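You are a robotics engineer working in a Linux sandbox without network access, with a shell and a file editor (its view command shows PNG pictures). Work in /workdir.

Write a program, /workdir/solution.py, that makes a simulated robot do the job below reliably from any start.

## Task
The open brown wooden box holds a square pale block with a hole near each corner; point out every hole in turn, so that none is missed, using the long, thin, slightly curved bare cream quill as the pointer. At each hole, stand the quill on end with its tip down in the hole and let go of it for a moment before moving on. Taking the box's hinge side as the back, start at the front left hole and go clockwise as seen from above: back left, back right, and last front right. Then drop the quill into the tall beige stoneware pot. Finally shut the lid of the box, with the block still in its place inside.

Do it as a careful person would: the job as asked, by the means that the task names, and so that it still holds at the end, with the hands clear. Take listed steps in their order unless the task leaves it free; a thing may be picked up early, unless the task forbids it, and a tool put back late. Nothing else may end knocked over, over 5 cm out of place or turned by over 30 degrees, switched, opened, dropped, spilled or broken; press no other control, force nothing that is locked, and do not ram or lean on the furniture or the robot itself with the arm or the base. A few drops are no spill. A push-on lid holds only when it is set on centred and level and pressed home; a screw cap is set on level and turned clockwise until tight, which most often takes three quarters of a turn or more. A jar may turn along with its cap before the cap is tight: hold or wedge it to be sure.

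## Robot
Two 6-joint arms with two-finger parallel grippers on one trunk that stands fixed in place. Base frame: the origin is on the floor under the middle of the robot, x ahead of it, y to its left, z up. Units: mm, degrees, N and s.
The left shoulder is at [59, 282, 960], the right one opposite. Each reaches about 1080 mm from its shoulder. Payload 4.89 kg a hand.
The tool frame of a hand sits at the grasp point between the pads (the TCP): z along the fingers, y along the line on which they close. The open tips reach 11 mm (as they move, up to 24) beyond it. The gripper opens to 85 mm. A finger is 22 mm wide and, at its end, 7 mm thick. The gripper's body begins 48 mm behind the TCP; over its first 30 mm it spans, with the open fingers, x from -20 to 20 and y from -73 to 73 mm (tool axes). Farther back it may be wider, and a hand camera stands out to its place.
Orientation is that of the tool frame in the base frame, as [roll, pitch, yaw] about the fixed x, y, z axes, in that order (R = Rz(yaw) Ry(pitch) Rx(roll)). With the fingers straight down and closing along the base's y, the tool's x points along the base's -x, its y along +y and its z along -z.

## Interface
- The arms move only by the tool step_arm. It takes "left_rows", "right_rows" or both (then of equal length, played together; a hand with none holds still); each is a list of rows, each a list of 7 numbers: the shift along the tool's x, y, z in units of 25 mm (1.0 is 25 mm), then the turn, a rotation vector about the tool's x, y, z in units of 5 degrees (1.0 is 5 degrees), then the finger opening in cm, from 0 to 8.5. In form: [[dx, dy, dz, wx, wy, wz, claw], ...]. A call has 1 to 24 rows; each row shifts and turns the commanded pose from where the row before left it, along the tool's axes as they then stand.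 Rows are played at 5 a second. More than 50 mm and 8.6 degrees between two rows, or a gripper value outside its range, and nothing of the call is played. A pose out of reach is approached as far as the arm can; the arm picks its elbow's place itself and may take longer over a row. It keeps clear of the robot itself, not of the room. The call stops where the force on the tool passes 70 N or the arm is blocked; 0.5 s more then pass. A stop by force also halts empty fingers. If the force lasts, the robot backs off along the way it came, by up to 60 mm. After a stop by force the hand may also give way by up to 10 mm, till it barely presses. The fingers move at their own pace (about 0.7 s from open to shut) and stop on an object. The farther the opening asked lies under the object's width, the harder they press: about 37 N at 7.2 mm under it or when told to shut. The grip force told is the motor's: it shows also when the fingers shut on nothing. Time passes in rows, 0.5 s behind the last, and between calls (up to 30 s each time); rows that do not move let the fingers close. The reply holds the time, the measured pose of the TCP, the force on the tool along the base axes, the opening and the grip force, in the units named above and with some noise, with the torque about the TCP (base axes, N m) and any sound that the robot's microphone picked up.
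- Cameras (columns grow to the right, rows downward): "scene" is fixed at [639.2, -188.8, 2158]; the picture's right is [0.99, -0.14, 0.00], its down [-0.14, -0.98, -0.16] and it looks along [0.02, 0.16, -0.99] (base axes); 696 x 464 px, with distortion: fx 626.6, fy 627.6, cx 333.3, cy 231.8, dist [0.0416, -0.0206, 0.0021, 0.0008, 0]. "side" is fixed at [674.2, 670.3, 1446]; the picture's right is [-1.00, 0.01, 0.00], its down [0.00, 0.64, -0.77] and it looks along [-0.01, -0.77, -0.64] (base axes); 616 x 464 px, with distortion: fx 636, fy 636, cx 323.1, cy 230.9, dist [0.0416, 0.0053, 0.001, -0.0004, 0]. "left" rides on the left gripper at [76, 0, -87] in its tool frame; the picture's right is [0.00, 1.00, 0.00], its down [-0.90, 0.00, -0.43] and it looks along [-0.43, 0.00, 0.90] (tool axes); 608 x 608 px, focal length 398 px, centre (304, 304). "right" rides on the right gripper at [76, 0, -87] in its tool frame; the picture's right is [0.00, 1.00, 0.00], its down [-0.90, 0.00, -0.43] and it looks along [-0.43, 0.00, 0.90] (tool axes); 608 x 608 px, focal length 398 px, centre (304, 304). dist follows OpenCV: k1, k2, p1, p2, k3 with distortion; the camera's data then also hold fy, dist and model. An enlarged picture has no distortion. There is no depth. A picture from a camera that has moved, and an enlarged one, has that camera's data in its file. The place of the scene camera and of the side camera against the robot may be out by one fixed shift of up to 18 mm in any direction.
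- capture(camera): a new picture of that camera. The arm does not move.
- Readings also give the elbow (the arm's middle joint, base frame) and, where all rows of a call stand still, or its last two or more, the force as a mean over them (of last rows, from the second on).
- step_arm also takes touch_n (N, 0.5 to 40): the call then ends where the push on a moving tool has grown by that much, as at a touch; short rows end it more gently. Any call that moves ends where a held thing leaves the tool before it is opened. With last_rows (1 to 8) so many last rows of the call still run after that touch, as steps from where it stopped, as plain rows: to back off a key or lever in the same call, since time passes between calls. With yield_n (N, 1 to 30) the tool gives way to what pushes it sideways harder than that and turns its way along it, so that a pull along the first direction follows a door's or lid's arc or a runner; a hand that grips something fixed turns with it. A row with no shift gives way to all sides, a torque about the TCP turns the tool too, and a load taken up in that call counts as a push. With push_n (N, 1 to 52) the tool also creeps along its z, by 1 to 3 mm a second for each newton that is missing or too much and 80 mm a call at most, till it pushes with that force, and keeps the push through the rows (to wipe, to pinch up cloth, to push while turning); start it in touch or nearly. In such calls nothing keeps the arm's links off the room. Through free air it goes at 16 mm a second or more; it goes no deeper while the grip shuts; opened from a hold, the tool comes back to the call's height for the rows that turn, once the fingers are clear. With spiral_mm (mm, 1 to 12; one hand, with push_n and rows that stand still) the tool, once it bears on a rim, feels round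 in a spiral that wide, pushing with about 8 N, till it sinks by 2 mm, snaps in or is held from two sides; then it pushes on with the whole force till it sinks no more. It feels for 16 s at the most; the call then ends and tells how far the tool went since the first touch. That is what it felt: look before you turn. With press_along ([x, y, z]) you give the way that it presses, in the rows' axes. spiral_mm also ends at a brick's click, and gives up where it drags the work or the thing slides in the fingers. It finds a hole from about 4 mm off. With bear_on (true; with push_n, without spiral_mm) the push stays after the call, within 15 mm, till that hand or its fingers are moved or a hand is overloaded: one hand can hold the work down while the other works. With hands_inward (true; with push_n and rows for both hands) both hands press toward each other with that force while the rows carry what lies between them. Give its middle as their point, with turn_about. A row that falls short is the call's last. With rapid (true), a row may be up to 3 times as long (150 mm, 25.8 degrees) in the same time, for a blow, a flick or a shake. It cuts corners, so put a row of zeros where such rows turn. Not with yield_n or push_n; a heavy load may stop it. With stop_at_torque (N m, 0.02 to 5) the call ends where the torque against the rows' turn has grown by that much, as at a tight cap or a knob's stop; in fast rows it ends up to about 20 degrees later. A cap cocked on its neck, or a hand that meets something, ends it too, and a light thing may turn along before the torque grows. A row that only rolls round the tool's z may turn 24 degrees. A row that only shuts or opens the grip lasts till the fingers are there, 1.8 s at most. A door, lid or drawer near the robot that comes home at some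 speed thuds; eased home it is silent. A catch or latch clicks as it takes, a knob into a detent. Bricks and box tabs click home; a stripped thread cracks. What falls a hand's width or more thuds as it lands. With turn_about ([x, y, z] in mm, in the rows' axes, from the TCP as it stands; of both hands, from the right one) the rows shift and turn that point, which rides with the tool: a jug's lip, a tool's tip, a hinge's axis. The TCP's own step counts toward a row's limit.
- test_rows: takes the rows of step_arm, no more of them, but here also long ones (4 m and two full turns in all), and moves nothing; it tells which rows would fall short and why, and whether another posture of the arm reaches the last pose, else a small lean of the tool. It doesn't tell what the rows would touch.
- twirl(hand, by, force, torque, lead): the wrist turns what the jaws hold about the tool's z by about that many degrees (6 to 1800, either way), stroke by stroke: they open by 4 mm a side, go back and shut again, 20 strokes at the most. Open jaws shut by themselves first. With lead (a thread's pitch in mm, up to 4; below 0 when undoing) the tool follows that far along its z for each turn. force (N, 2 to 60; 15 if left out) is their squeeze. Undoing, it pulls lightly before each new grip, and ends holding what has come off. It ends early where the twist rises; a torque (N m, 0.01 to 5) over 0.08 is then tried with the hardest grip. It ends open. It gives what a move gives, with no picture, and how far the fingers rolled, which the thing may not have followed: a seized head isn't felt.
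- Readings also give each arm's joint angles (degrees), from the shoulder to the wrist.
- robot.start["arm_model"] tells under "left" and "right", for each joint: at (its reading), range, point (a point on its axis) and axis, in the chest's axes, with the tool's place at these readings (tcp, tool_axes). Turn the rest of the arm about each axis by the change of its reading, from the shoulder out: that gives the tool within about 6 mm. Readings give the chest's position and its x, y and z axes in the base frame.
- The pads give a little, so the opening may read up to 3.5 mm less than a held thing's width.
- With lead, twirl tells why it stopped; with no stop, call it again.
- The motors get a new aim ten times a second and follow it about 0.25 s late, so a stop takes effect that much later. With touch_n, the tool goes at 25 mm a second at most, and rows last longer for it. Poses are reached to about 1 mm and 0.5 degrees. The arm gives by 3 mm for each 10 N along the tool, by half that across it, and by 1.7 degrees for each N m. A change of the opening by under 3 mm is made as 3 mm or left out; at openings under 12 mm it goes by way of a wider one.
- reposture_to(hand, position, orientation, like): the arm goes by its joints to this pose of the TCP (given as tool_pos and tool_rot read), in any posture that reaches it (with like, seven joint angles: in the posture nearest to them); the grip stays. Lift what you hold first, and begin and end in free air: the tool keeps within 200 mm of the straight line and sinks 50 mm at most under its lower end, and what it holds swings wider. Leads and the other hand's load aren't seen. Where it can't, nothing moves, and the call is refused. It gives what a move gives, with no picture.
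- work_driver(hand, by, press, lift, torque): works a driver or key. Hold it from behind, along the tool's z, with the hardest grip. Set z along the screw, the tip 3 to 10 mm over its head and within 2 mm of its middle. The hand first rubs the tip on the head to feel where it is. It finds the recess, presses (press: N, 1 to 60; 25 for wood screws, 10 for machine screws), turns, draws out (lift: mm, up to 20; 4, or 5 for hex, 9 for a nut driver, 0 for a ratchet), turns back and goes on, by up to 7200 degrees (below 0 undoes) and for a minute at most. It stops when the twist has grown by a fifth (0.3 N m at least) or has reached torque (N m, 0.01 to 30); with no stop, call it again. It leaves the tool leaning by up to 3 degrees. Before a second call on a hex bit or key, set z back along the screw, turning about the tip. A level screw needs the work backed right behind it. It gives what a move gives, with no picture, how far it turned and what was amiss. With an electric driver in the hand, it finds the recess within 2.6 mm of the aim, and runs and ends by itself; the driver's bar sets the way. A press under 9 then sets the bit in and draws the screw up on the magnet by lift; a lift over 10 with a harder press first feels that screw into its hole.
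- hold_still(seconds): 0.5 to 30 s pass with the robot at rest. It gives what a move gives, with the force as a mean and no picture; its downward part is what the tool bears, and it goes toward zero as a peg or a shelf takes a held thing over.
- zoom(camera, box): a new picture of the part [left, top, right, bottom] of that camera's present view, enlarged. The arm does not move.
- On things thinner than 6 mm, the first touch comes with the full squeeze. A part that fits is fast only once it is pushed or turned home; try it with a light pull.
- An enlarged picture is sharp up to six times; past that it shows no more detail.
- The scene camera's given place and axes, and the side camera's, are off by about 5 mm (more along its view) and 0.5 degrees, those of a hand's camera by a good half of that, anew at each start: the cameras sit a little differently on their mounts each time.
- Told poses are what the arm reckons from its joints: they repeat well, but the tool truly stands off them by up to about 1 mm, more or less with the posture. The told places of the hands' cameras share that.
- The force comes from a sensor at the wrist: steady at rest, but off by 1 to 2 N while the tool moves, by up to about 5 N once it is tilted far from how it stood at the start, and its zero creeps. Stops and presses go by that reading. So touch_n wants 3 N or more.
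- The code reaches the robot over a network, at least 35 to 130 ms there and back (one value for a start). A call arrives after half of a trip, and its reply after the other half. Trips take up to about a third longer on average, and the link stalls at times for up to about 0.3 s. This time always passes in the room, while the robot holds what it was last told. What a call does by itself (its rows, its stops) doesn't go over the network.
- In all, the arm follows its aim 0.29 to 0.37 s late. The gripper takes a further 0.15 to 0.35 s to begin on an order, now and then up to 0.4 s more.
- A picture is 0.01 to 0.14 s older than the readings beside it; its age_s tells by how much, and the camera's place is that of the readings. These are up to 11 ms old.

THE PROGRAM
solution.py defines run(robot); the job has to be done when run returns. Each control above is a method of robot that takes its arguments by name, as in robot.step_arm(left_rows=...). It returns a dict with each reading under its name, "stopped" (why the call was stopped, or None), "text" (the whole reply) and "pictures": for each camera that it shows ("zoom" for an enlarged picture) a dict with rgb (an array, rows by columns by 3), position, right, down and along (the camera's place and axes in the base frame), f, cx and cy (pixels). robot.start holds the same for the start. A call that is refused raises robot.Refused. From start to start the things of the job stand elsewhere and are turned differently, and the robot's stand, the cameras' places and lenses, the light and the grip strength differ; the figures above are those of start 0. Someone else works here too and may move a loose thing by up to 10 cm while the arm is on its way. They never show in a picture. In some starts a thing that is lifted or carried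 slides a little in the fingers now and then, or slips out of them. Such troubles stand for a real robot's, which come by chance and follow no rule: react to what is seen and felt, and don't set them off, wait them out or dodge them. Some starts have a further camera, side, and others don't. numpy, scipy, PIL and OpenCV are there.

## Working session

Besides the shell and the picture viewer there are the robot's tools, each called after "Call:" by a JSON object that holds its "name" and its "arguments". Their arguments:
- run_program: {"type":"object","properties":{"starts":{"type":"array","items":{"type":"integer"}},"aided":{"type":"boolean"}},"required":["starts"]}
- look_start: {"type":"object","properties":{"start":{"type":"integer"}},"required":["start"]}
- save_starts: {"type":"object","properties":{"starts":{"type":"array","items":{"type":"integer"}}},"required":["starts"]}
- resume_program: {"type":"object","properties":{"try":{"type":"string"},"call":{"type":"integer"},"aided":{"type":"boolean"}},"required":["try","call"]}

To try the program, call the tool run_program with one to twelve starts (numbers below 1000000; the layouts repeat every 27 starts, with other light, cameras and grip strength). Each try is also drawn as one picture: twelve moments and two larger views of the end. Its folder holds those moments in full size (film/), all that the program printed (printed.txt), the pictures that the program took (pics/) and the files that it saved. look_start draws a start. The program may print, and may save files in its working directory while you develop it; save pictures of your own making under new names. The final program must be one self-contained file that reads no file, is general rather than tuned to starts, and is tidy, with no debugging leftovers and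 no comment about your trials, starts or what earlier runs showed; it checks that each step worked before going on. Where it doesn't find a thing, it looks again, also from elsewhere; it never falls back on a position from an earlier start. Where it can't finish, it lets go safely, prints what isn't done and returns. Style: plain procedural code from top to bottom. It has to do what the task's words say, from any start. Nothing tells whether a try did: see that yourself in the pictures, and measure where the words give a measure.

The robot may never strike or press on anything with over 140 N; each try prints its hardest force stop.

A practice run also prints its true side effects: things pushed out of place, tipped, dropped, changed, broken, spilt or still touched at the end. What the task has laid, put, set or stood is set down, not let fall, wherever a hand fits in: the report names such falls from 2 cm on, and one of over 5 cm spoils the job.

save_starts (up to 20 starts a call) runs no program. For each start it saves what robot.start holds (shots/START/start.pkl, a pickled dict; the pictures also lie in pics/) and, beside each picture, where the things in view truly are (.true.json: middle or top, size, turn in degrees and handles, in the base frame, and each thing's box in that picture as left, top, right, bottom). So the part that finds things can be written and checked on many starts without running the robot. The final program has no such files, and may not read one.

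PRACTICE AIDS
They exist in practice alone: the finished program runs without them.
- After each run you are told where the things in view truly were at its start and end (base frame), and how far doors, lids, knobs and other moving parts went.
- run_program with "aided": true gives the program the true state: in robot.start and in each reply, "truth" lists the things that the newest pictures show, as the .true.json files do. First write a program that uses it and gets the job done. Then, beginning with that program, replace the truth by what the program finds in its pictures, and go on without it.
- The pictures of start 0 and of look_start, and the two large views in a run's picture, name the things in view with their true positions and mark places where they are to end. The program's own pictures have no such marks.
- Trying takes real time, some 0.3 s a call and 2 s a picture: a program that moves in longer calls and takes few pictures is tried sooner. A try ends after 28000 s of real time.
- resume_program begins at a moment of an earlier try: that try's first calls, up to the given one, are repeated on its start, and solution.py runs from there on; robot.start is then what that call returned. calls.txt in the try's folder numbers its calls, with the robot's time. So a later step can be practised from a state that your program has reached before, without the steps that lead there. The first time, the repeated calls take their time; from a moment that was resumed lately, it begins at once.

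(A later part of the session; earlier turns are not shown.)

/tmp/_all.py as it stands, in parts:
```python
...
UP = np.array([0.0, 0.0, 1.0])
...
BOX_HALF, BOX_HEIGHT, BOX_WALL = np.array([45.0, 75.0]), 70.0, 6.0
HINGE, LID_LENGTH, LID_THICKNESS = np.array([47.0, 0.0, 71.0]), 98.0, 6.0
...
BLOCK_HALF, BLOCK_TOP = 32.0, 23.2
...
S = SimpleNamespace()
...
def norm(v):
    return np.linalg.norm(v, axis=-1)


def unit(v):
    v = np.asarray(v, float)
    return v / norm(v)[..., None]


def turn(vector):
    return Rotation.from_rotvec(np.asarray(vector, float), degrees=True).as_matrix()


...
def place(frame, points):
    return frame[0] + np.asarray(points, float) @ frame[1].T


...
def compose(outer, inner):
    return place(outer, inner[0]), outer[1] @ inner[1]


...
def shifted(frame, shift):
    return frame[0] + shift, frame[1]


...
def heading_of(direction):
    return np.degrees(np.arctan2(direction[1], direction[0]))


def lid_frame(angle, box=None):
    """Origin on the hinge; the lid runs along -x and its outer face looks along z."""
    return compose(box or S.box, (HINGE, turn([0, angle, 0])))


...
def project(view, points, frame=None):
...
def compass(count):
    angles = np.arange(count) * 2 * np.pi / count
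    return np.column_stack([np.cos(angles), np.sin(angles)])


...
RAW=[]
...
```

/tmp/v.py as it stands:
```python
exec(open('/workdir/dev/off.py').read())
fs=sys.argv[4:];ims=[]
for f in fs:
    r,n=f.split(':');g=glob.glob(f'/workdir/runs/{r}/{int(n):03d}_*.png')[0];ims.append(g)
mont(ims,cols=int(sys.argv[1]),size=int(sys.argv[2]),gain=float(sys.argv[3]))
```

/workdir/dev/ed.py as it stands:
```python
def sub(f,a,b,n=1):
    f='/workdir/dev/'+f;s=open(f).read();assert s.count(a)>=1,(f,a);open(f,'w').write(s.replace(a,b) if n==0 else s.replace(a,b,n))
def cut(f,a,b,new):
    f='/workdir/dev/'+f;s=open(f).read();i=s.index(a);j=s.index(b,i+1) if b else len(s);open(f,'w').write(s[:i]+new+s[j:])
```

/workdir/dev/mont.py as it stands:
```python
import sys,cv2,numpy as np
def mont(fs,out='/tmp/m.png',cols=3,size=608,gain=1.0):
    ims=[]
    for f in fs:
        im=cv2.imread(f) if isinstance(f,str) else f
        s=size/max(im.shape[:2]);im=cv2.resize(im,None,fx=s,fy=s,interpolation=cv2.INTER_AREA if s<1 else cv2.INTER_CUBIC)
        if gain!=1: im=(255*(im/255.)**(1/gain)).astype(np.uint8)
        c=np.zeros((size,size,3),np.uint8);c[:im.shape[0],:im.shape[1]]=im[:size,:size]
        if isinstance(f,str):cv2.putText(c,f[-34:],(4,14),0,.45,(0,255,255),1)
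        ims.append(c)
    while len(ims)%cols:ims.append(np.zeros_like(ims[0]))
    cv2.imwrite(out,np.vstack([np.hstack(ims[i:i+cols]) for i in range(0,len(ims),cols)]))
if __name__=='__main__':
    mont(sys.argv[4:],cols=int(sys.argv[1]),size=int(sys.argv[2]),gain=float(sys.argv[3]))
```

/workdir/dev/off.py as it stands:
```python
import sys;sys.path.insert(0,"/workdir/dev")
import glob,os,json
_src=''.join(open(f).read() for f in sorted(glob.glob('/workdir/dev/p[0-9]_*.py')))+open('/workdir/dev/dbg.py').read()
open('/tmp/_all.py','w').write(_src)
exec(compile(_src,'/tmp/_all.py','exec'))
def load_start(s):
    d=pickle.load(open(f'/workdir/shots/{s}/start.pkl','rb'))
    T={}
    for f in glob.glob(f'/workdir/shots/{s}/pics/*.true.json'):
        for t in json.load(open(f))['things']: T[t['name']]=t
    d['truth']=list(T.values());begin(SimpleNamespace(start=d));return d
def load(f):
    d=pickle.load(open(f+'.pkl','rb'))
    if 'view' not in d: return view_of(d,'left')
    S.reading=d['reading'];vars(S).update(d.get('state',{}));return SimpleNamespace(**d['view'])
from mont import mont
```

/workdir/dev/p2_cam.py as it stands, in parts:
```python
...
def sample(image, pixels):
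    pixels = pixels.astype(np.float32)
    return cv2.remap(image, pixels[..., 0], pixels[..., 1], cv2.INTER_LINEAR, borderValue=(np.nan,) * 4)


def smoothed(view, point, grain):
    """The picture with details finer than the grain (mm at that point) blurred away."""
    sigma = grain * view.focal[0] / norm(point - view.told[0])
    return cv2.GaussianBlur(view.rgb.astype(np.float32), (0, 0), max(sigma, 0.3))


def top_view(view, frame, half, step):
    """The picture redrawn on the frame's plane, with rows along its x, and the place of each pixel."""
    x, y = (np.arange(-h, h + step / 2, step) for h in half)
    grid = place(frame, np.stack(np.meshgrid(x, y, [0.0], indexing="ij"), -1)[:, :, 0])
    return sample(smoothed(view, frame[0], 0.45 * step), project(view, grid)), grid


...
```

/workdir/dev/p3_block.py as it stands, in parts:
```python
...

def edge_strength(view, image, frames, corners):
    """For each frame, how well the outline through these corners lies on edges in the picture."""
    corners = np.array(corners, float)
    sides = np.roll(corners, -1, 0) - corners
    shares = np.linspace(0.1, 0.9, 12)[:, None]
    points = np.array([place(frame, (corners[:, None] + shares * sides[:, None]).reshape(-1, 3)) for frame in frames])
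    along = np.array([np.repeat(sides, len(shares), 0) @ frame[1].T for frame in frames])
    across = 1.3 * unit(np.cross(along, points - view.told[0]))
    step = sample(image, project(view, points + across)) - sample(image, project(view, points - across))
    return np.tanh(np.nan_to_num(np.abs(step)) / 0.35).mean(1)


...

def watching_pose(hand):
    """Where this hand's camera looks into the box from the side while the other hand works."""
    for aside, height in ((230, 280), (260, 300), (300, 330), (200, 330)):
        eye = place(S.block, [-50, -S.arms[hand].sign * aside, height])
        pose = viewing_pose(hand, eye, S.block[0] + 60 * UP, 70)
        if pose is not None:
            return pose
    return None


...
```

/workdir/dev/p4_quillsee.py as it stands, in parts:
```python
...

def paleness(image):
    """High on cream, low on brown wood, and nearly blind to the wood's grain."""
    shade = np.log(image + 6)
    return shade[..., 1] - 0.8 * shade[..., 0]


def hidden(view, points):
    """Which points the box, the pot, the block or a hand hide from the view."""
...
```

View /tmp/m.png

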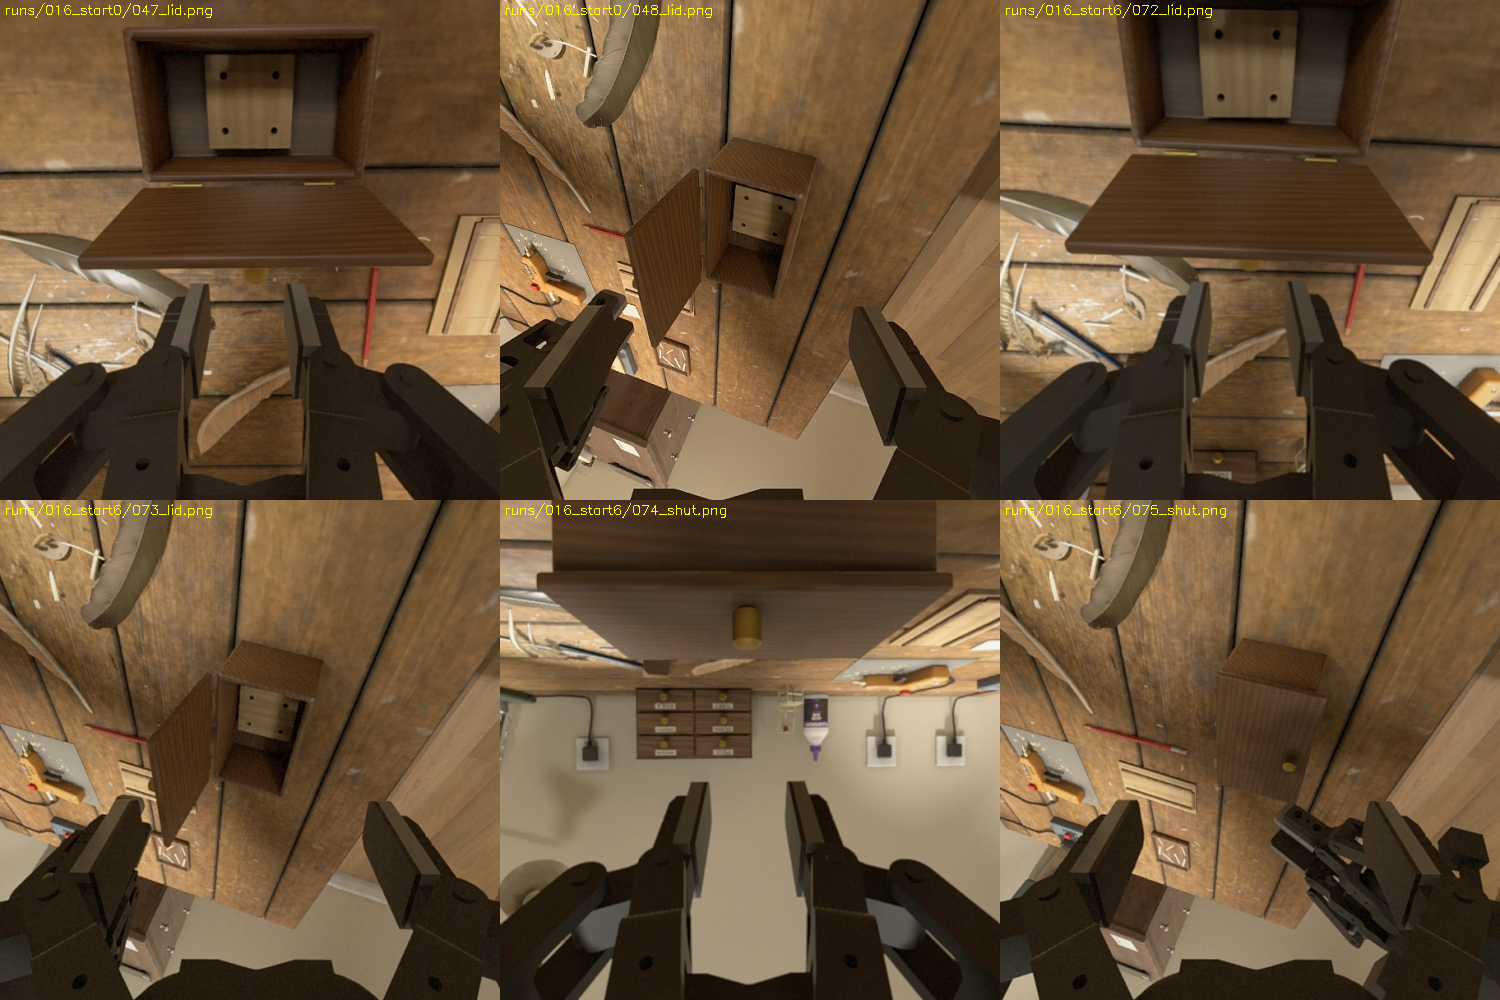

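```bash
cd /workdir; for s in 0 4 1 2 6 9; do echo == $s; grep -E '^[0-9]+ (in|block|TROUBLE|TRUTH|STOP|grip|fallen|fgrip|reached|laid|inpot|notinpot|noblock) ' runs/016_start$s/log.txt | sed 's/| left F/|L/;s/| right F/|R/;s/ w [0-9.]* [0-9.]*$//' | cut -c1-170; grep -E ' grasp ' runs/016_start$s/log.txt | sed -E 's/.*pinch \[ *[-0-9.]+ +([-0-9.]+).*/\1/' | tr '\n' ' '; echo; done
```

```text
== 0
81 block [830.05 149.75 783.32] -0.06 [ 0.85 -0.39 -0.19 -0.05 -0.05  0.03] [ 4.55 -0.89  3.1   0.22  0.42 -0.05]
109 grip left (100.0, 26, 0)
149 in 0 0 [ -0.55  -0.83 -14.12] |L [-2.1, 1.9, 1.6]
177 in 1 0 [  0.46  -0.49 -12.21] |L [-2.5, 1.1, 1.8]
206 in 2 0 [ -0.4   -1.7  -13.23] |L [-2.4, 1.7, 1.4]
234 in 3 0 [  0.04  -0.62 -11.2 ] |L [-2.6, 2.2, 1.2]
306 STOP left stopped in row 3 (left hand): the force on the tool passed its limit at 86 N (the readings are from after the stop); the commanded pose is now the measured 
-1.06 -0.94 -0.86 -0.76 -0.65 
== 4
77 block [829.86 199.34 784.18] 0.44 [ 0.18  1.34 -2.56  0.42 -0.4  -0.51] [-4.13 -0.39  3.79  0.18 -0.31 -0.35]
111 grip right (60, 0, 0)
138 laid [-0.42 -0.29 -0.99] [838.86 -53.8  761.85] |R [-0.6, 0.3, 2.0]
151 grip left (100.0, 20, 0)
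202 in 0 0 [  0.35  -0.25 -13.49] |L [0.9, -0.3, 1.3]
232 in 1 0 [  0.45  -0.82 -12.  ] |L [0.9, -0.2, 0.8]
260 in 2 0 [ -0.86  -0.76 -12.61] |L [0.8, -0.4, 1.1]
289 in 3 0 [ -0.58  -0.41 -12.32] |L [1.0, -0.9, 1.3]
342 inpot 061 31.0
353 inpot 062 39.0
378 STOP left stopped in row 3 (left hand): the force on the tool passed its limit at 78 N (the readings are from after the stop); the commanded pose is now the measured 
1.03 0.99 0.95 0.97 1.18 
== 1
79 block [830.04 250.53 783.77] 0.01 [ 0.81  0.09 -3.05  0.15 -0.25  0.03] [-2.57 -1.71  0.51  0.55  0.07  0.05]
97 grip left (100.0, 15, 6)
127 noblock 026
137 in 0 0 [ -0.19   0.65 -11.84] |L [3.9, -5.0, -1.3]
166 in 1 0 [ -0.49  -0.37 -12.31] |L [1.2, -3.1, -0.6]
191 in 2 0 [-0.11  0.56  4.21] |L [1.1, -3.1, -0.5]
195 in 2 1.6 [-0.69  0.6   4.21] |L [0.8, -2.9, -0.3]
200 in 2 -1.6 [ 0.08 -1.68  4.31] |L [1.3, -2.9, -1.1]
207 in 2 0 [-0.2  -0.43 -7.81] |L [1.1, -2.9, -0.4]
236 in 3 0 [  0.21   0.05 -12.47] |L [1.2, -3.0, -0.5]
288 inpot 053 42.5
299 inpot 054 43.5
322 STOP left stopped in row 3 (left hand): the force on the tool passed its limit at 84 N (the readings are from after the stop); the commanded pose is now the measured 
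-0.19 -0.05 0.02 -0.22 0.19 0.03 -0.02 -0.06 
== 2
77 block [879.9  199.6  782.31] 0.45 [ 2.93 -0.39  1.43 -0.05 -0.03 -0.55] [-1.94 -1.79 -1.26 -0.39 -0.03 -0.31]
109 grip left (100.0, 20, 0)
147 in 0 0 [ -0.06   0.09 -11.34] |L [0.5, -0.7, 2.2]
176 in 1 0 [ -0.07  -1.35 -11.93] |L [0.8, -1.0, 1.9]
201 in 2 0 [0.24 0.23 9.03] |L [0.8, -0.4, 2.3]
206 in 2 1.6 [-0.7   1.27  6.47] |L [1.2, -0.3, 2.1]
211 in 2 -1.6 [ 0.59 -1.1   6.34] |L [0.8, -1.4, 0.2]
217 in 2 0 [ 0.09 -0.37 -3.93] |L [1.6, -1.6, 2.2]
224 in 2 3.0 [-0.37  2.82 -3.94] |L [1.6, -1.4, 1.6]
232 in 2 -3.0 [-0.07 -3.38 -4.76] |L [1.0, -0.7, 1.8]
234 TROUBLE point_out the tip doesn't go into the hole
234 TRUTH ([899.0, 178.0, 839.0], 106.0, 90)
248 in 2 0 [ -1.07  -0.93 -12.23] |L [2.0, -1.1, 2.2]
277 in 3 0 [  0.39   0.48 -11.7 ] |L [1.6, -0.5, 1.6]
331 inpot 064 60.0
353 STOP left stopped in row 3 (left hand): the force on the tool passed its limit at 82 N (the readings are from after the stop); the commanded pose is now the measured 
0.39 0.28 0.33 0.15 0.18 0.09 0.53 -0.06 0.34 -0.03 0.06 0.08 
== 6
79 block [879.57 199.75 783.24] 0.6 [ 2.22  0.63 -0.05  0.07 -0.08 -0.13] [ 0.62 -1.66 -3.47 -0.17 -0.31 -1.37]
122 grip right (100.0, 20, 0)
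167 in 0 0 [-0.23  0.38 -5.87] |R [-2.3, -0.7, -0.2]
175 in 0 1.6 [-0.25  2.13 -5.62] |R [-2.1, -0.6, -0.4]
182 in 0 -1.6 [ 0.07 -1.11 -5.2 ] |R [-2.6, -0.6, -1.1]
190 in 0 0 [-0.35 -0.16 -5.  ] |R [-2.6, -0.3, -0.9]
197 in 0 3.0 [-0.93  3.25 -4.59] |R [-1.8, -0.8, -0.5]
204 in 0 -3.0 [-0.33 -2.45 -3.98] |R [-2.2, -0.2, -0.8]
206 TROUBLE point_out the tip doesn't go into the hole
206 TRUTH ([861.0, 214.0, 843.0], 125.0, 91)
222 in 0 0 [  0.54   0.08 -14.89] |R [-2.1, -0.6, -0.7]
251 in 1 0 [ -0.1   -0.09 -12.44] |R [-1.2, -0.3, -0.3]
280 in 2 0 [ 0.04  0.2  -9.81] |R [-1.4, 0.0, 0.0]
309 in 3 0 [ -0.29   0.42 -11.65] |R [-1.3, -0.4, -0.2]
362 inpot 070 41.0
376 inpot 071 47.5
0.85 1.52 1.42 1.45 1.52 1.51 1.57 1.23 1.68 1.61 1.74 1.53 
== 9
74 block [780.28 200.29 783.22] -0.37 [-3.24 -1.87 -0.14  0.28  0.26  0.39] [-0.11 -4.6  -3.39 -0.22  0.1   0.35]
104 grip left (60, 0, 0)
139 laid [ 0.45 -0.73  0.07] [ 744.06 -122.39  761.96] |L [0.0, 0.7, 1.5]
159 grip left (100.0, 20, 0)
181 grip left (100.0, 20, 0)
199 STOP left stopped in row 9 (left hand): the held thing left the tool; the commanded pose is now the measured one [746.7, 56.0, 904.7]
199 TROUBLE point_out stopped in row 9 (left hand): the held thing left the tool; the commanded pose is now the measured one
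199 TRUTH ([789.0, 7.0, 762.0], 97.0, 180)
240 fallen [818.79 192.06 851.58] [-0.    1.    0.02] [(71.0, 116.0, [0.0], 0.46), (103.0, 115.5, [], 0.45), (115.5, 115.5, [], 0.55), (108.0, 115.5, [], 0.44)] 8.4 88.83
240 fallen [822.13 157.72 843.96] [-0.2  -0.77  0.61] [(37.0, 80.0, [120.0], 0.61), (68.0, 115.5, [], 0.37), (87.5, 101.0, [], 0.59), (104.5, 104.5, [], 0.31)] 1.07 48.71
240 fallen [827.87 214.13 827.33] [ 0.   -1.   -0.03] [(43.5, 103.0, [], 0.26), (114.0, 115.5, [], 0.35), (84.5, 97.5, [], 0.43), (100.0, 100.5, [], 0.51)] 1.69 64.2
240 fallen [827.12 199.52 829.53] [ 0.01  1.   -0.01] [(75.0, 103.5, [], 0.79), (113.0, 113.0, [], 0.35), (79.0, 88.0, [], 0.54), (112.5, 113.0, [120.0], 0.49)] 0.78 68.0
240 fallen [823.52 233.51 840.03] [-0.18 -0.85  0.5 ] [(20.5, 75.5, [], 0.6), (102.5, 115.0, [], 0.2), (93.0, 95.5, [], 0.58), (115.5, 115.5, [], 0.57)] 0.94 48.92
251 grip left (100.0, 15, 0)
300 in 0 0 [ -0.47   0.16 -11.47] |L [0.2, 1.2, 0.0]
329 in 1 0 [  0.61  -0.34 -12.01] |L [1.0, 1.4, 0.4]
358 in 2 0 [  0.65  -0.72 -12.34] |L [0.7, 0.9, 0.2]
384 in 3 0 [-0.3  -0.07 -1.69] |L [0.7, 1.1, -0.1]
392 in 3 1.6 [  0.34   1.16 -11.43] |L [0.3, 1.2, 0.1]
446 inpot 077 74.5
467 STOP left stopped in row 3 (left hand): the force on the tool passed its limit at 87 N (the readings are from after the stop); the commanded pose is now the measured 
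-0.6 -0.65 -0.43 -0.43 -0.63 -0.58 
```

```bash
cd /workdir; f(){ awk -v a=$2 -v b=$3 '$1>=a && $1<=b' runs/016_start$1/log.txt | grep -E ' (grasp|stand|pinched|lying) ' | cut -c1-175; echo; }; f 1 166 192; f 2 176 218; f 6 122 168; f 6 206 222; f 0 120 178
```

```text
173 stand 035 036 [  0.96  -0.11 -12.12] [-0.23  0.04  0.97] [(89.0, 89.0, [120.0]), (101.5, 106.5, [])]
182 pinched | left F [0.8, -3.6, -1.9] w 4.1 35.8
187 grasp 037 038 moved [-2.69  1.   -3.7 ] pinch [-0.12 -0.22 11.05] [(80.0, 81.0, []), (75.0, 81.5, [0.0])]
192 grasp 039 040 moved [ 0.26  0.08 -0.43] pinch [ 3.37  0.19 14.57] [(81.0, 81.0, []), (76.0, 82.5, [])]

183 stand 035 036 [  0.82  -0.06 -11.82] [-0.22  0.05  0.97] [(91.5, 91.5, [120.0]), (101.5, 104.5, [])]
193 pinched | left F [0.8, -1.3, 0.9] w 3.6 34.5
198 grasp 037 038 moved [-0.04  2.64 -0.29] pinch [ 2.93  0.15 14.19] [(85.0, 85.0, []), (80.0, 81.0, [])]
203 grasp 039 040 moved [1.72 1.   1.82] pinch [ 4.81  0.18 16.  ] [(86.5, 86.5, [0.0]), (79.0, 83.0, [])]
207 grasp 041 042 moved [-0.49 -1.14 -1.24] pinch [ 2.76  0.09 13.31] [(86.0, 86.0, [0.0]), (81.5, 82.0, [])]
212 grasp 043 044 moved [-0.45 -0.15  0.38] pinch [ 3.09  0.53 14.24] [(87.0, 87.0, []), (80.5, 82.5, [])]

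129 lying 031 [ 721.97 -128.54  761.93] -98.67 116.0 116.0 [120.0, 0.0]
131 lying 032 [ 722.8  -128.49  761.92] -98.61 116.0 116.0 [120.0, 0.0]
140 pinched | right F [-0.4, 0.0, 2.9] w 2.6 28.8
158 grasp 033 034 moved [-0.43  0.33  0.46] pinch [-4.    0.85 27.44] [(81.5, 82.0, [0.0]), (58.5, 116.0, [0.0])]
161 grasp 035 036 moved [-6.26 -0.77 -2.56] pinch [-9.4   1.52 25.13] [(44.0, 44.5, []), (97.0, 103.0, [0.0])]

211 grasp 050 051 moved [10.21  2.76  4.31] pinch [ 7.29  1.23 30.96] [(83.0, 83.5, [0.0]), (81.0, 116.0, [0.0])]
215 grasp 052 053 moved [-0.48  0.24 -0.35] pinch [-3.72  1.68 27.21] [(49.0, 49.5, []), (101.5, 112.5, [])]

126 pinched | left F [-0.5, -0.4, 3.2] w 2.7 31.7
139 grasp 027 028 moved [1.82 0.19 0.89] pinch [-2.57 -1.06 27.59] [(84.0, 84.5, [0.0]), (87.0, 115.5, [120.0, 0.0])]
142 grasp 029 030 moved [0.29 0.67 0.1 ] pinch [-2.77 -0.94 26.49] [(52.0, 52.0, []), (94.5, 98.5, [])]
156 stand 031 032 [  0.93  -0.38 -11.96] [-0.2   0.1   0.97] [(58.0, 59.0, [120.0]), (101.0, 106.0, [120.0])]
165 pinched | left F [-3.1, 1.7, 0.8] w 3.6 33.0
170 grasp 033 034 moved [0.33 0.8  0.49] pinch [ 2.15 -0.86 16.21] [(85.5, 85.5, []), (80.5, 83.0, [0.0])]
```

```bash
cd /workdir; python3 /tmp/v.py 4 400 1.5 016_start4:{61,62} 016_start1:{53,54} 016_start2:64 016_start6:{70,71} 016_start9:77 016_start1:26 016_start6:36 016_start2:{39,40}
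```

```text
(no output)
```

View /tmp/m.png

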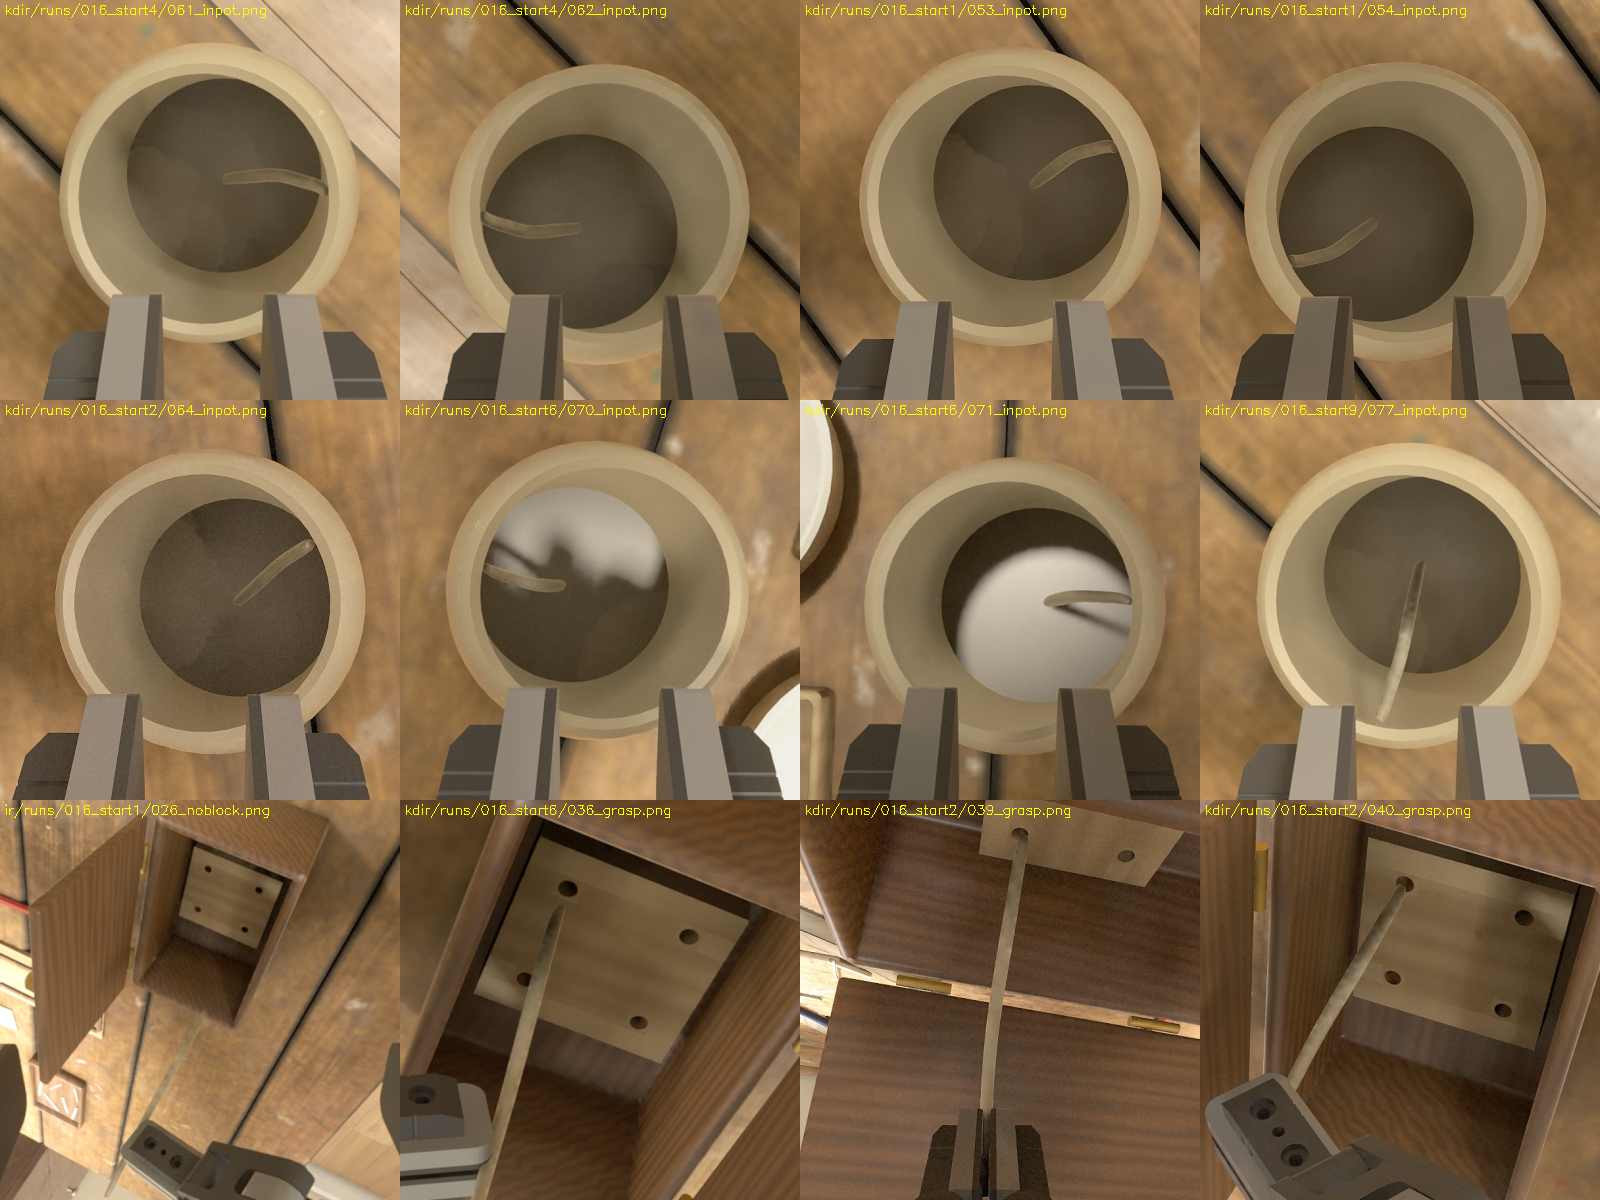

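```bash
cd /workdir; cat > /tmp/b.py <<'E'
exec(open('/workdir/dev/off.py').read())
load_start(0)
def getviews(r,tags):
    return [load(f[:-4]) for f in sorted(glob.glob(f'/workdir/runs/{r}/*.pkl')) if f[:-4].split('_')[-1] in tags]
def draw(v,box,ang):
    im=(255*(v.rgb[:,:,::-1]/255.)**.6).astype(np.uint8)
    c=project(v,place(box,[0,0,80]));r=int(125*398/norm(place(box,[0,0,80])-v.told[0]));k=800/(2*r)
    M=np.float32([[k,0,-k*(c[0]-r)],[0,k,-k*(c[1]-r)]]);im=cv2.warpAffine(im,M,(800,800),flags=cv2.INTER_CUBIC)
    sq=np.array([[1,1,0],[1,-1,0],[-1,-1,0],[-1,1,0]])
    def ol(fr,P,col):
        for a,b in zip(P,np.roll(P,-1,0)):
            for t in np.linspace(0,1,14):
                u=project(v,place(fr,a+(b-a)*t))@M[:,:2].T+M[:,2];cv2.circle(im,tuple(np.round(u).astype(int)),1,col,-1)
    ol(box,sq*[45,75,0]+[0,0,70],(255,255,0));ol(box,sq*[39,69,0]+[0,0,70],(255,255,0));ol(box,sq*[45,75,0],(0,255,0))
    for z,col in((0,(255,0,255)),(6,(0,255,255))):ol(lid_frame(ang,box),sq*[47,75,0]+[-51,0,z],col)
    for z in (6,20):
      for a in compass(12):
        u=project(v,place(lid_frame(ang,box),[-82.7+6.3*a[0],6.3*a[1],z]))@M[:,:2].T+M[:,2];cv2.circle(im,tuple(np.round(u).astype(int)),1,(0,0,255),-1)
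    return im
if __name__=='__main__':
    V=getviews('016_start0',('box','lid'));V2=getviews('016_start0',('watch',));box=(np.array([830,150,760.]),np.eye(3))
    mont([draw(v,box,92.1) for v in (V[0],V[2],V2[0],V[6])],cols=2,size=800)
E
python3 /tmp/b.py
```

```text
(no output)
```

View /tmp/m.png

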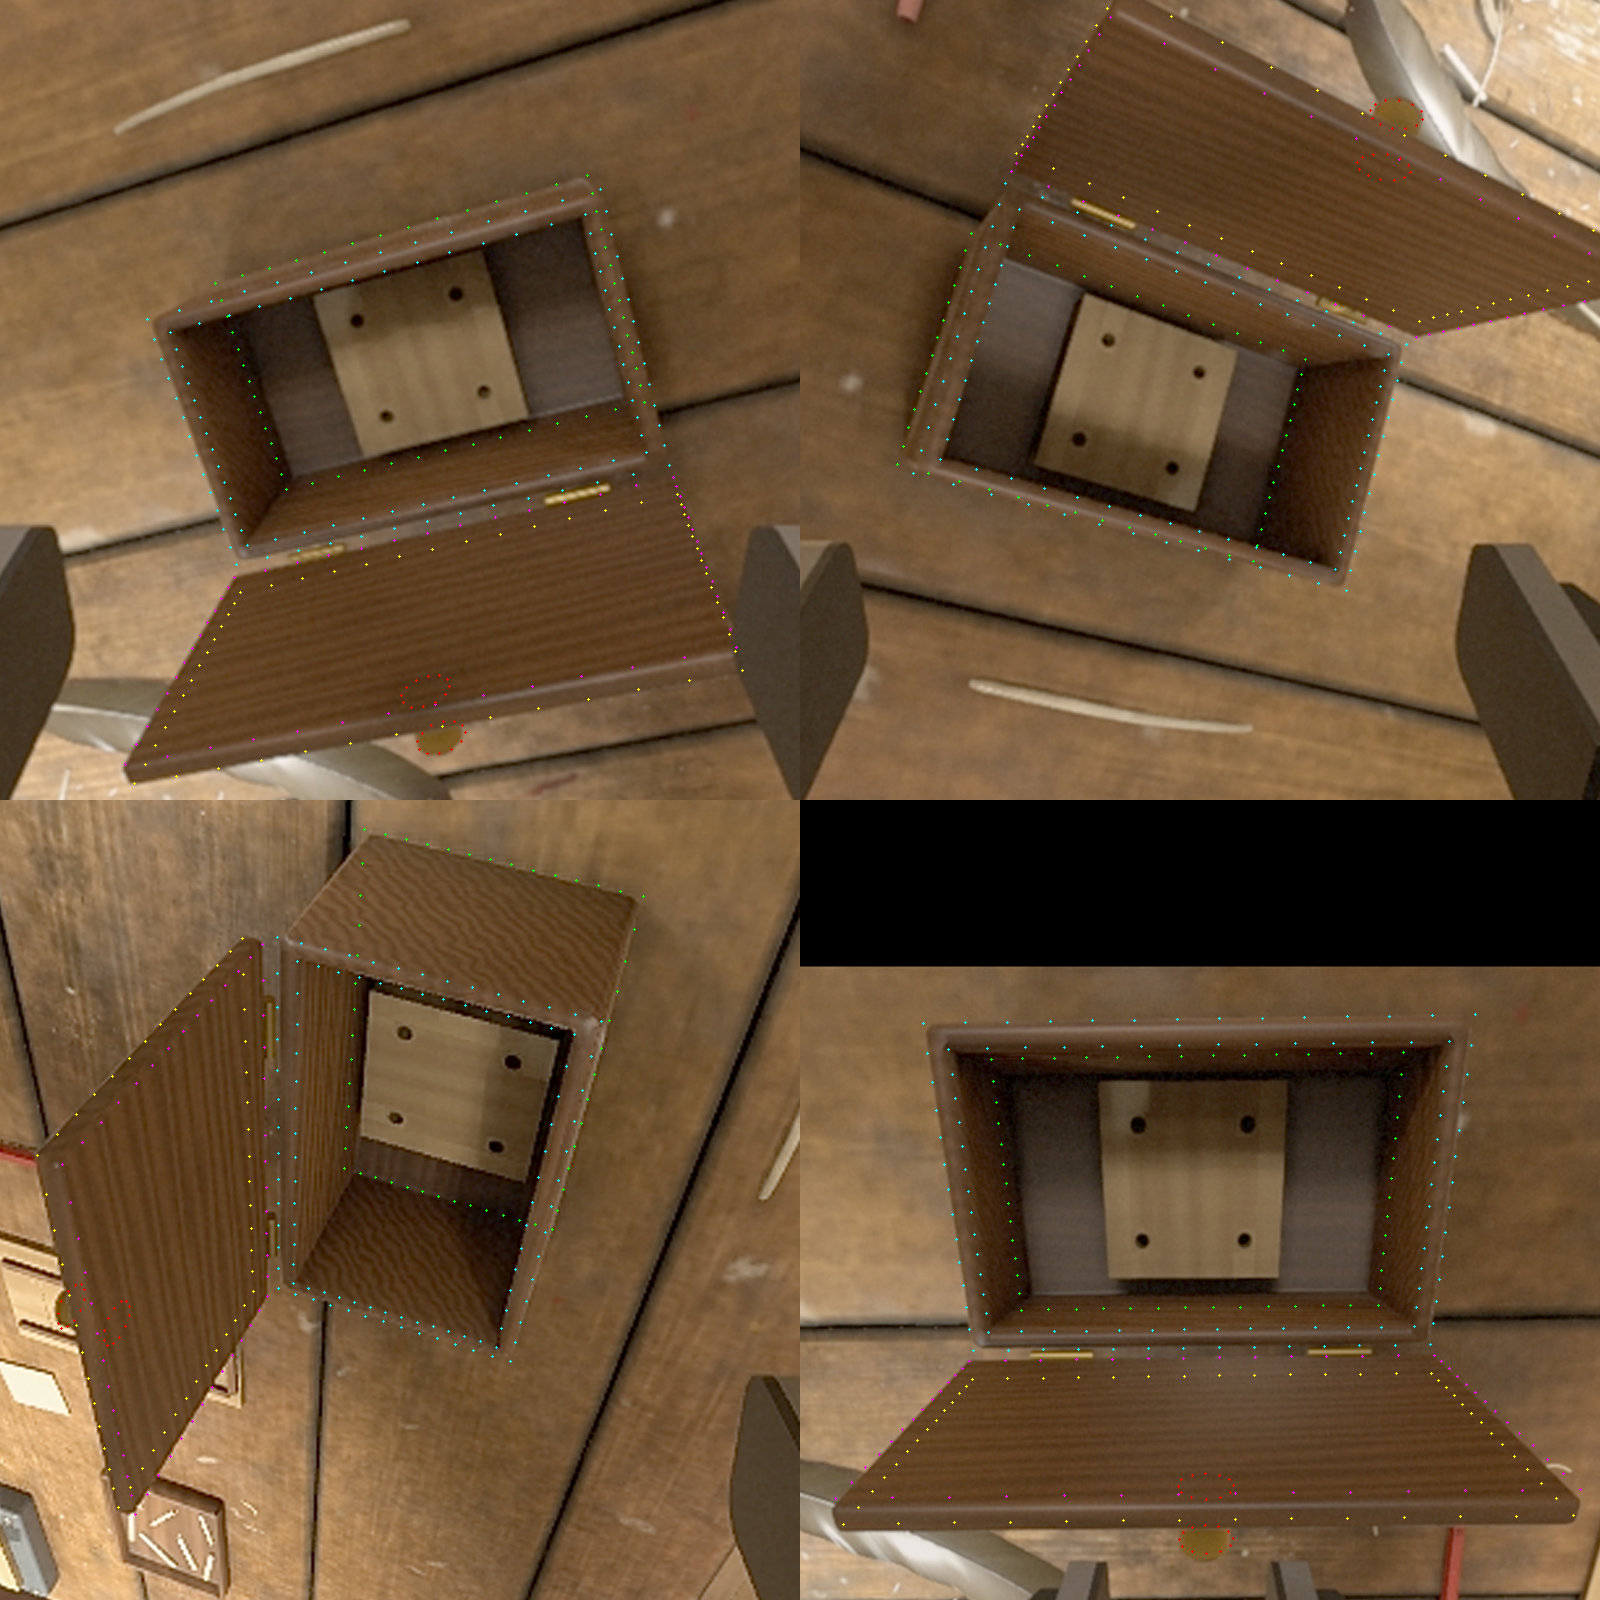

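```bash
cd /workdir/dev; python3 - <<'E'
from ed import *
cut('p3_block.py',"def edge_strength","def watching_pose",'''def outline_merit(view, image, corners):
    """How well the outline of a solid with these corners parts darker wood inside from paler ground outside."""
    hull = cv2.convexHull(project(view, corners).astype(np.float32))[:, 0]
    sides, scale = np.roll(hull, -1, 0) - hull, view.focal[0] / norm(corners.mean(0) - view.told[0])
    points = hull[:, None] + np.linspace(0.04, 0.96, 20)[:, None] * sides[:, None]
    outward = 1.5 * scale * unit(sides[:, None, ::-1] * [1, -1] + 1e-6)
    step = np.nan_to_num(sample(image, points + outward) - sample(image, points - outward))
    return np.tanh(step / 0.08).mean(1) @ norm(sides) / scale / 500


def measure_box(views, quarters=(0,), angles=range(0, 106, 3)):
    """Fit the box and the angle of its lid to the views; the hinge may lie so many quarter turns farther round."""
    images = [paleness(smoothed(view, S.block[0], 0.8)) for view in views]
    cube = np.array(list(itertools.product((0, 1), repeat=3)))
    body = [*-BOX_HALF + 0.7, 0.7] + cube * [*2 * BOX_HALF - 1.4, BOX_HEIGHT - 1.4]
    lid = [0.5 - LID_LENGTH, 0.5 - BOX_HALF[1], 0.5] + cube * [LID_LENGTH - 5, 2 * BOX_HALF[1] - 1, LID_THICKNESS - 1]

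    def frame(state):
        return compose(S.box, (np.array([*state[:2], 0.0]), turn(state[2] * UP)))

    def merit(state):
        solids = place(frame(state), body), place(lid_frame(state[3], frame(state)), lid)
        return sum(outline_merit(view, image, solid) for view, image in zip(views, images) for solid in solids) / len(views)

    states = [np.array([x, y, 90.0 * quarter, angle]) for quarter in quarters for angle in angles for x, y in 3.0 * np.vstack([[0, 0], compass(6)])]
    state = max(states, key=merit)
    for step in (2.0, 2.0, 1.0, 1.0, 0.5):
        state = max(state + step * np.array(list(itertools.product((0, -1, 1), repeat=4))) * [1, 1, 0.6, 1], key=merit)
    DBG('box', *views, state, merit(state))
    RAW.append([round(float(max(merit(s) for s in states if s[2] == 90 * q)), 2) for q in quarters])
    S.box, S.lid = frame(state), state[3]
    return round(state[2] / 90), merit(state)


''')
sub('p4_quillsee.py','''def paleness(image):
    """High on cream, low on brown wood, and nearly blind to the wood's grain."""
    shade = np.log(image + 6)
    return shade[..., 1] - 0.8 * shade[..., 0]


''','')
sub('p2_cam.py','def top_view','''def paleness(image):
    """High on cream, low on brown wood, and nearly blind to the wood's grain."""
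    shade = np.log(image + 6)
    return shade[..., 1] - 0.8 * shade[..., 0]


def top_view''')
E
cat > /tmp/b2.py <<'E'
exec(open('/tmp/b.py').read().split("if __name__")[0])
import time
DBG=lambda *a:None
for r in ['015_start0','015_start4']+['016_start%d'%s for s in (0,4,1,2,6,9)]:
    o=[]
    for tags,q,an in ((('box',),(0,1,2,3),range(60,106,5)),(('lid',),(0,),range(0,106,3)),(('shut',),(0,),range(0,106,3))):
        V=getviews(r,tags)
        if not V: continue
        S.box=shifted(S.block,-BLOCK_TOP*UP);t=time.time();m=measure_box(V,q,an)
        o.append(f"{S.box[0][:2]} {heading_of(S.box[1][:,0]):.1f} lid {S.lid:.1f} m {m[1]:.2f} {RAW[-1] if len(q)>1 else ''} {time.time()-t:.1f}s")
    print(r,' | '.join(o))
E
python3 /tmp/b2.py
```

```text
015_start0 [831.44 153.45] -0.1 lid 88.5 m 0.30 [0.8, 0.06, 0.67, 0.02] 1.0s
015_start4 [831.2  199.51] 0.3 lid 91.5 m 0.53 [0.68, 0.04, 0.57, 0.04] 1.1s
016_start0 [831.55 152.82] -0.1 lid 88.0 m 0.52 [0.8, 0.04, 0.68, 0.02] 1.1s | [831.27 149.23] 0.1 lid 92.5 m 0.19  0.4s
016_start4 [830.72 203.48] 0.3 lid 88.5 m 0.62 [0.71, 0.03, 0.59, 0.04] 1.2s | [830.29 199.08] 0.4 lid 93.0 m 0.57  0.3s
016_start1 [830.94 249.32] 0.3 lid 92.0 m 0.82 [0.7, 0.05, 0.51, 0.03] 1.3s | [830.63 250.26] 0.1 lid 93.0 m 0.70  0.4s
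016_start2 [881.24 199.8 ] 0.2 lid 92.0 m 0.43 [0.76, 0.05, 0.53, 0.04] 1.1s | [880.76 198.81] 0.2 lid 90.5 m 0.13  0.4s
016_start6 [880.66 202.9 ] -0.5 lid 92.0 m 0.74 [0.74, 0.06, 0.48, 0.02] 1.2s | [872.75 198.47] 0.5 lid 96.0 m 0.12  0.4s | [874.97 194.59] 4.4 lid -2.5 m 0.30  0.4s
016_start9 [781.26 198.67] 0.0 lid 92.0 m 0.68 [0.78, 0.06, 0.56, 0.04] 1.3s | [775.18 196.04] 0.1 lid 97.0 m 0.51  0.3s
```

```bash
cd /workdir/dev; python3 - <<'E'
from ed import *
cut('p3_block.py',"def outline_merit","def watching_pose",'''def outline_merit(view, image, corners):
    """How well the outline around these corners parts dark wood inside from paler things outside."""
    hull = cv2.convexHull(project(view, corners).astype(np.float32))[:, 0]
    sides, scale = np.roll(hull, -1, 0) - hull, view.focal[0] / norm(corners.mean(0) - view.told[0])
    points = hull[:, None] + np.linspace(0.04, 0.96, 20)[:, None] * sides[:, None]
    outward = 1.3 * scale * unit(sides[:, None, ::-1] * [1, -1] + 1e-6)
    step = np.nan_to_num(sample(image, points + outward) - sample(image, points - outward))
    return np.tanh(np.maximum(step, -0.2)).mean(1) @ norm(sides) / scale / 500


def measure_box(views, angles, quarters=(0,)):
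    """Fit the box and the angle of its lid to the views; the hinge may lie so many quarter turns farther round."""
    images = [smoothed(view, S.block[0], 0.9) for view in views]
    images = [(view, paleness(image) / 0.12, np.log(image.mean(2) + 6) / 0.5) for view, image in zip(views, images)]
    cube = np.array(list(itertools.product((0, 1), repeat=3)))
    mouth = [*BOX_WALL - BOX_HALF, BOX_HEIGHT - 1] + cube * [*2 * (BOX_HALF - BOX_WALL), 0]
    lid = [0.5 - LID_LENGTH, 0.5 - BOX_HALF[1], 0.5] + cube * [LID_LENGTH - 5, 2 * BOX_HALF[1] - 1, LID_THICKNESS - 1]

    def frame(state):
        return compose(S.box, (np.array([*state[:2], 0.0]), turn(state[2] * UP)))

    def merit(state):
        outlines = place(frame(state), mouth), place(lid_frame(state[3], frame(state)), lid)
        return np.mean([outline_merit(view, light, outlines[0]) * (state[3] > 45) + outline_merit(view, pale, outlines[1])
                        for view, pale, light in images])

    shifts = np.vstack([[0, 0], 3 * compass(6), 6 * compass(10)])
    states = [np.array([*shift, 90.0 * quarter, angle]) for quarter in quarters for angle in angles for shift in shifts]
    state = max(states, key=merit)
    for step in (2.0, 2.0, 1.0, 1.0, 0.5):
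        state = max(state + step * np.array(list(itertools.product((0, -1, 1), repeat=4))) * [1, 1, 0.6, 1], key=merit)
    quality = merit(state)
    DBG('box', *views, state, quality)
    RAW.append([round(float(max(merit(s) for s in states if s[2] == 90 * q)), 2) for q in quarters])
    S.box, S.lid = frame(state), state[3]
    return round(state[2] / 90), quality


''')
E
sed -i 's/measure_box(V,q,an)/measure_box(V,an,q)/; s/range(60,106,5)/range(84,106,3)/' /tmp/b2.py; python3 /tmp/b2.py
```

```text
015_start0 [829.43 149.86] -0.1 lid 93.0 m 1.25 [1.24, 0.12, 0.57, 0.1] 1.9s
015_start4 [829.19 200.  ] 0.3 lid 93.0 m 1.16 [1.09, 0.11, 0.58, 0.1] 1.9s
016_start0 [829.55 149.73] -0.1 lid 93.0 m 1.25 [1.23, 0.12, 0.56, 0.11] 1.8s | [829.28 149.75] 0.1 lid 94.0 m 1.17  0.7s
016_start4 [829.24 199.87] 0.3 lid 93.0 m 1.17 [1.12, 0.11, 0.58, 0.1] 1.7s | [828.78 200.05] 0.4 lid 94.0 m 1.04  0.6s
016_start1 [829.44 249.92] -0.0 lid 93.0 m 1.18 [1.15, 0.11, 0.57, 0.1] 1.6s | [829.62 250.73] 0.1 lid 94.0 m 1.13  0.7s
016_start2 [879.24 200.7 ] -0.1 lid 93.0 m 1.11 [1.04, 0.12, 0.59, 0.12] 1.6s | [879.26 199.31] 0.5 lid 94.5 m 1.04  0.6s
016_start6 [879.16 200.8 ] 0.1 lid 93.0 m 1.09 [1.02, 0.12, 0.56, 0.1] 1.8s | [878.72 199.21] 0.8 lid 94.5 m 0.87  0.7s | [874.39 196.06] 3.5 lid -1.5 m 0.27  0.7s
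016_start9 [779.77 199.78] -0.3 lid 93.0 m 1.12 [1.05, 0.13, 0.56, 0.1] 1.9s | [780.16 199.4 ] -0.2 lid 94.0 m 0.96  0.7s
```

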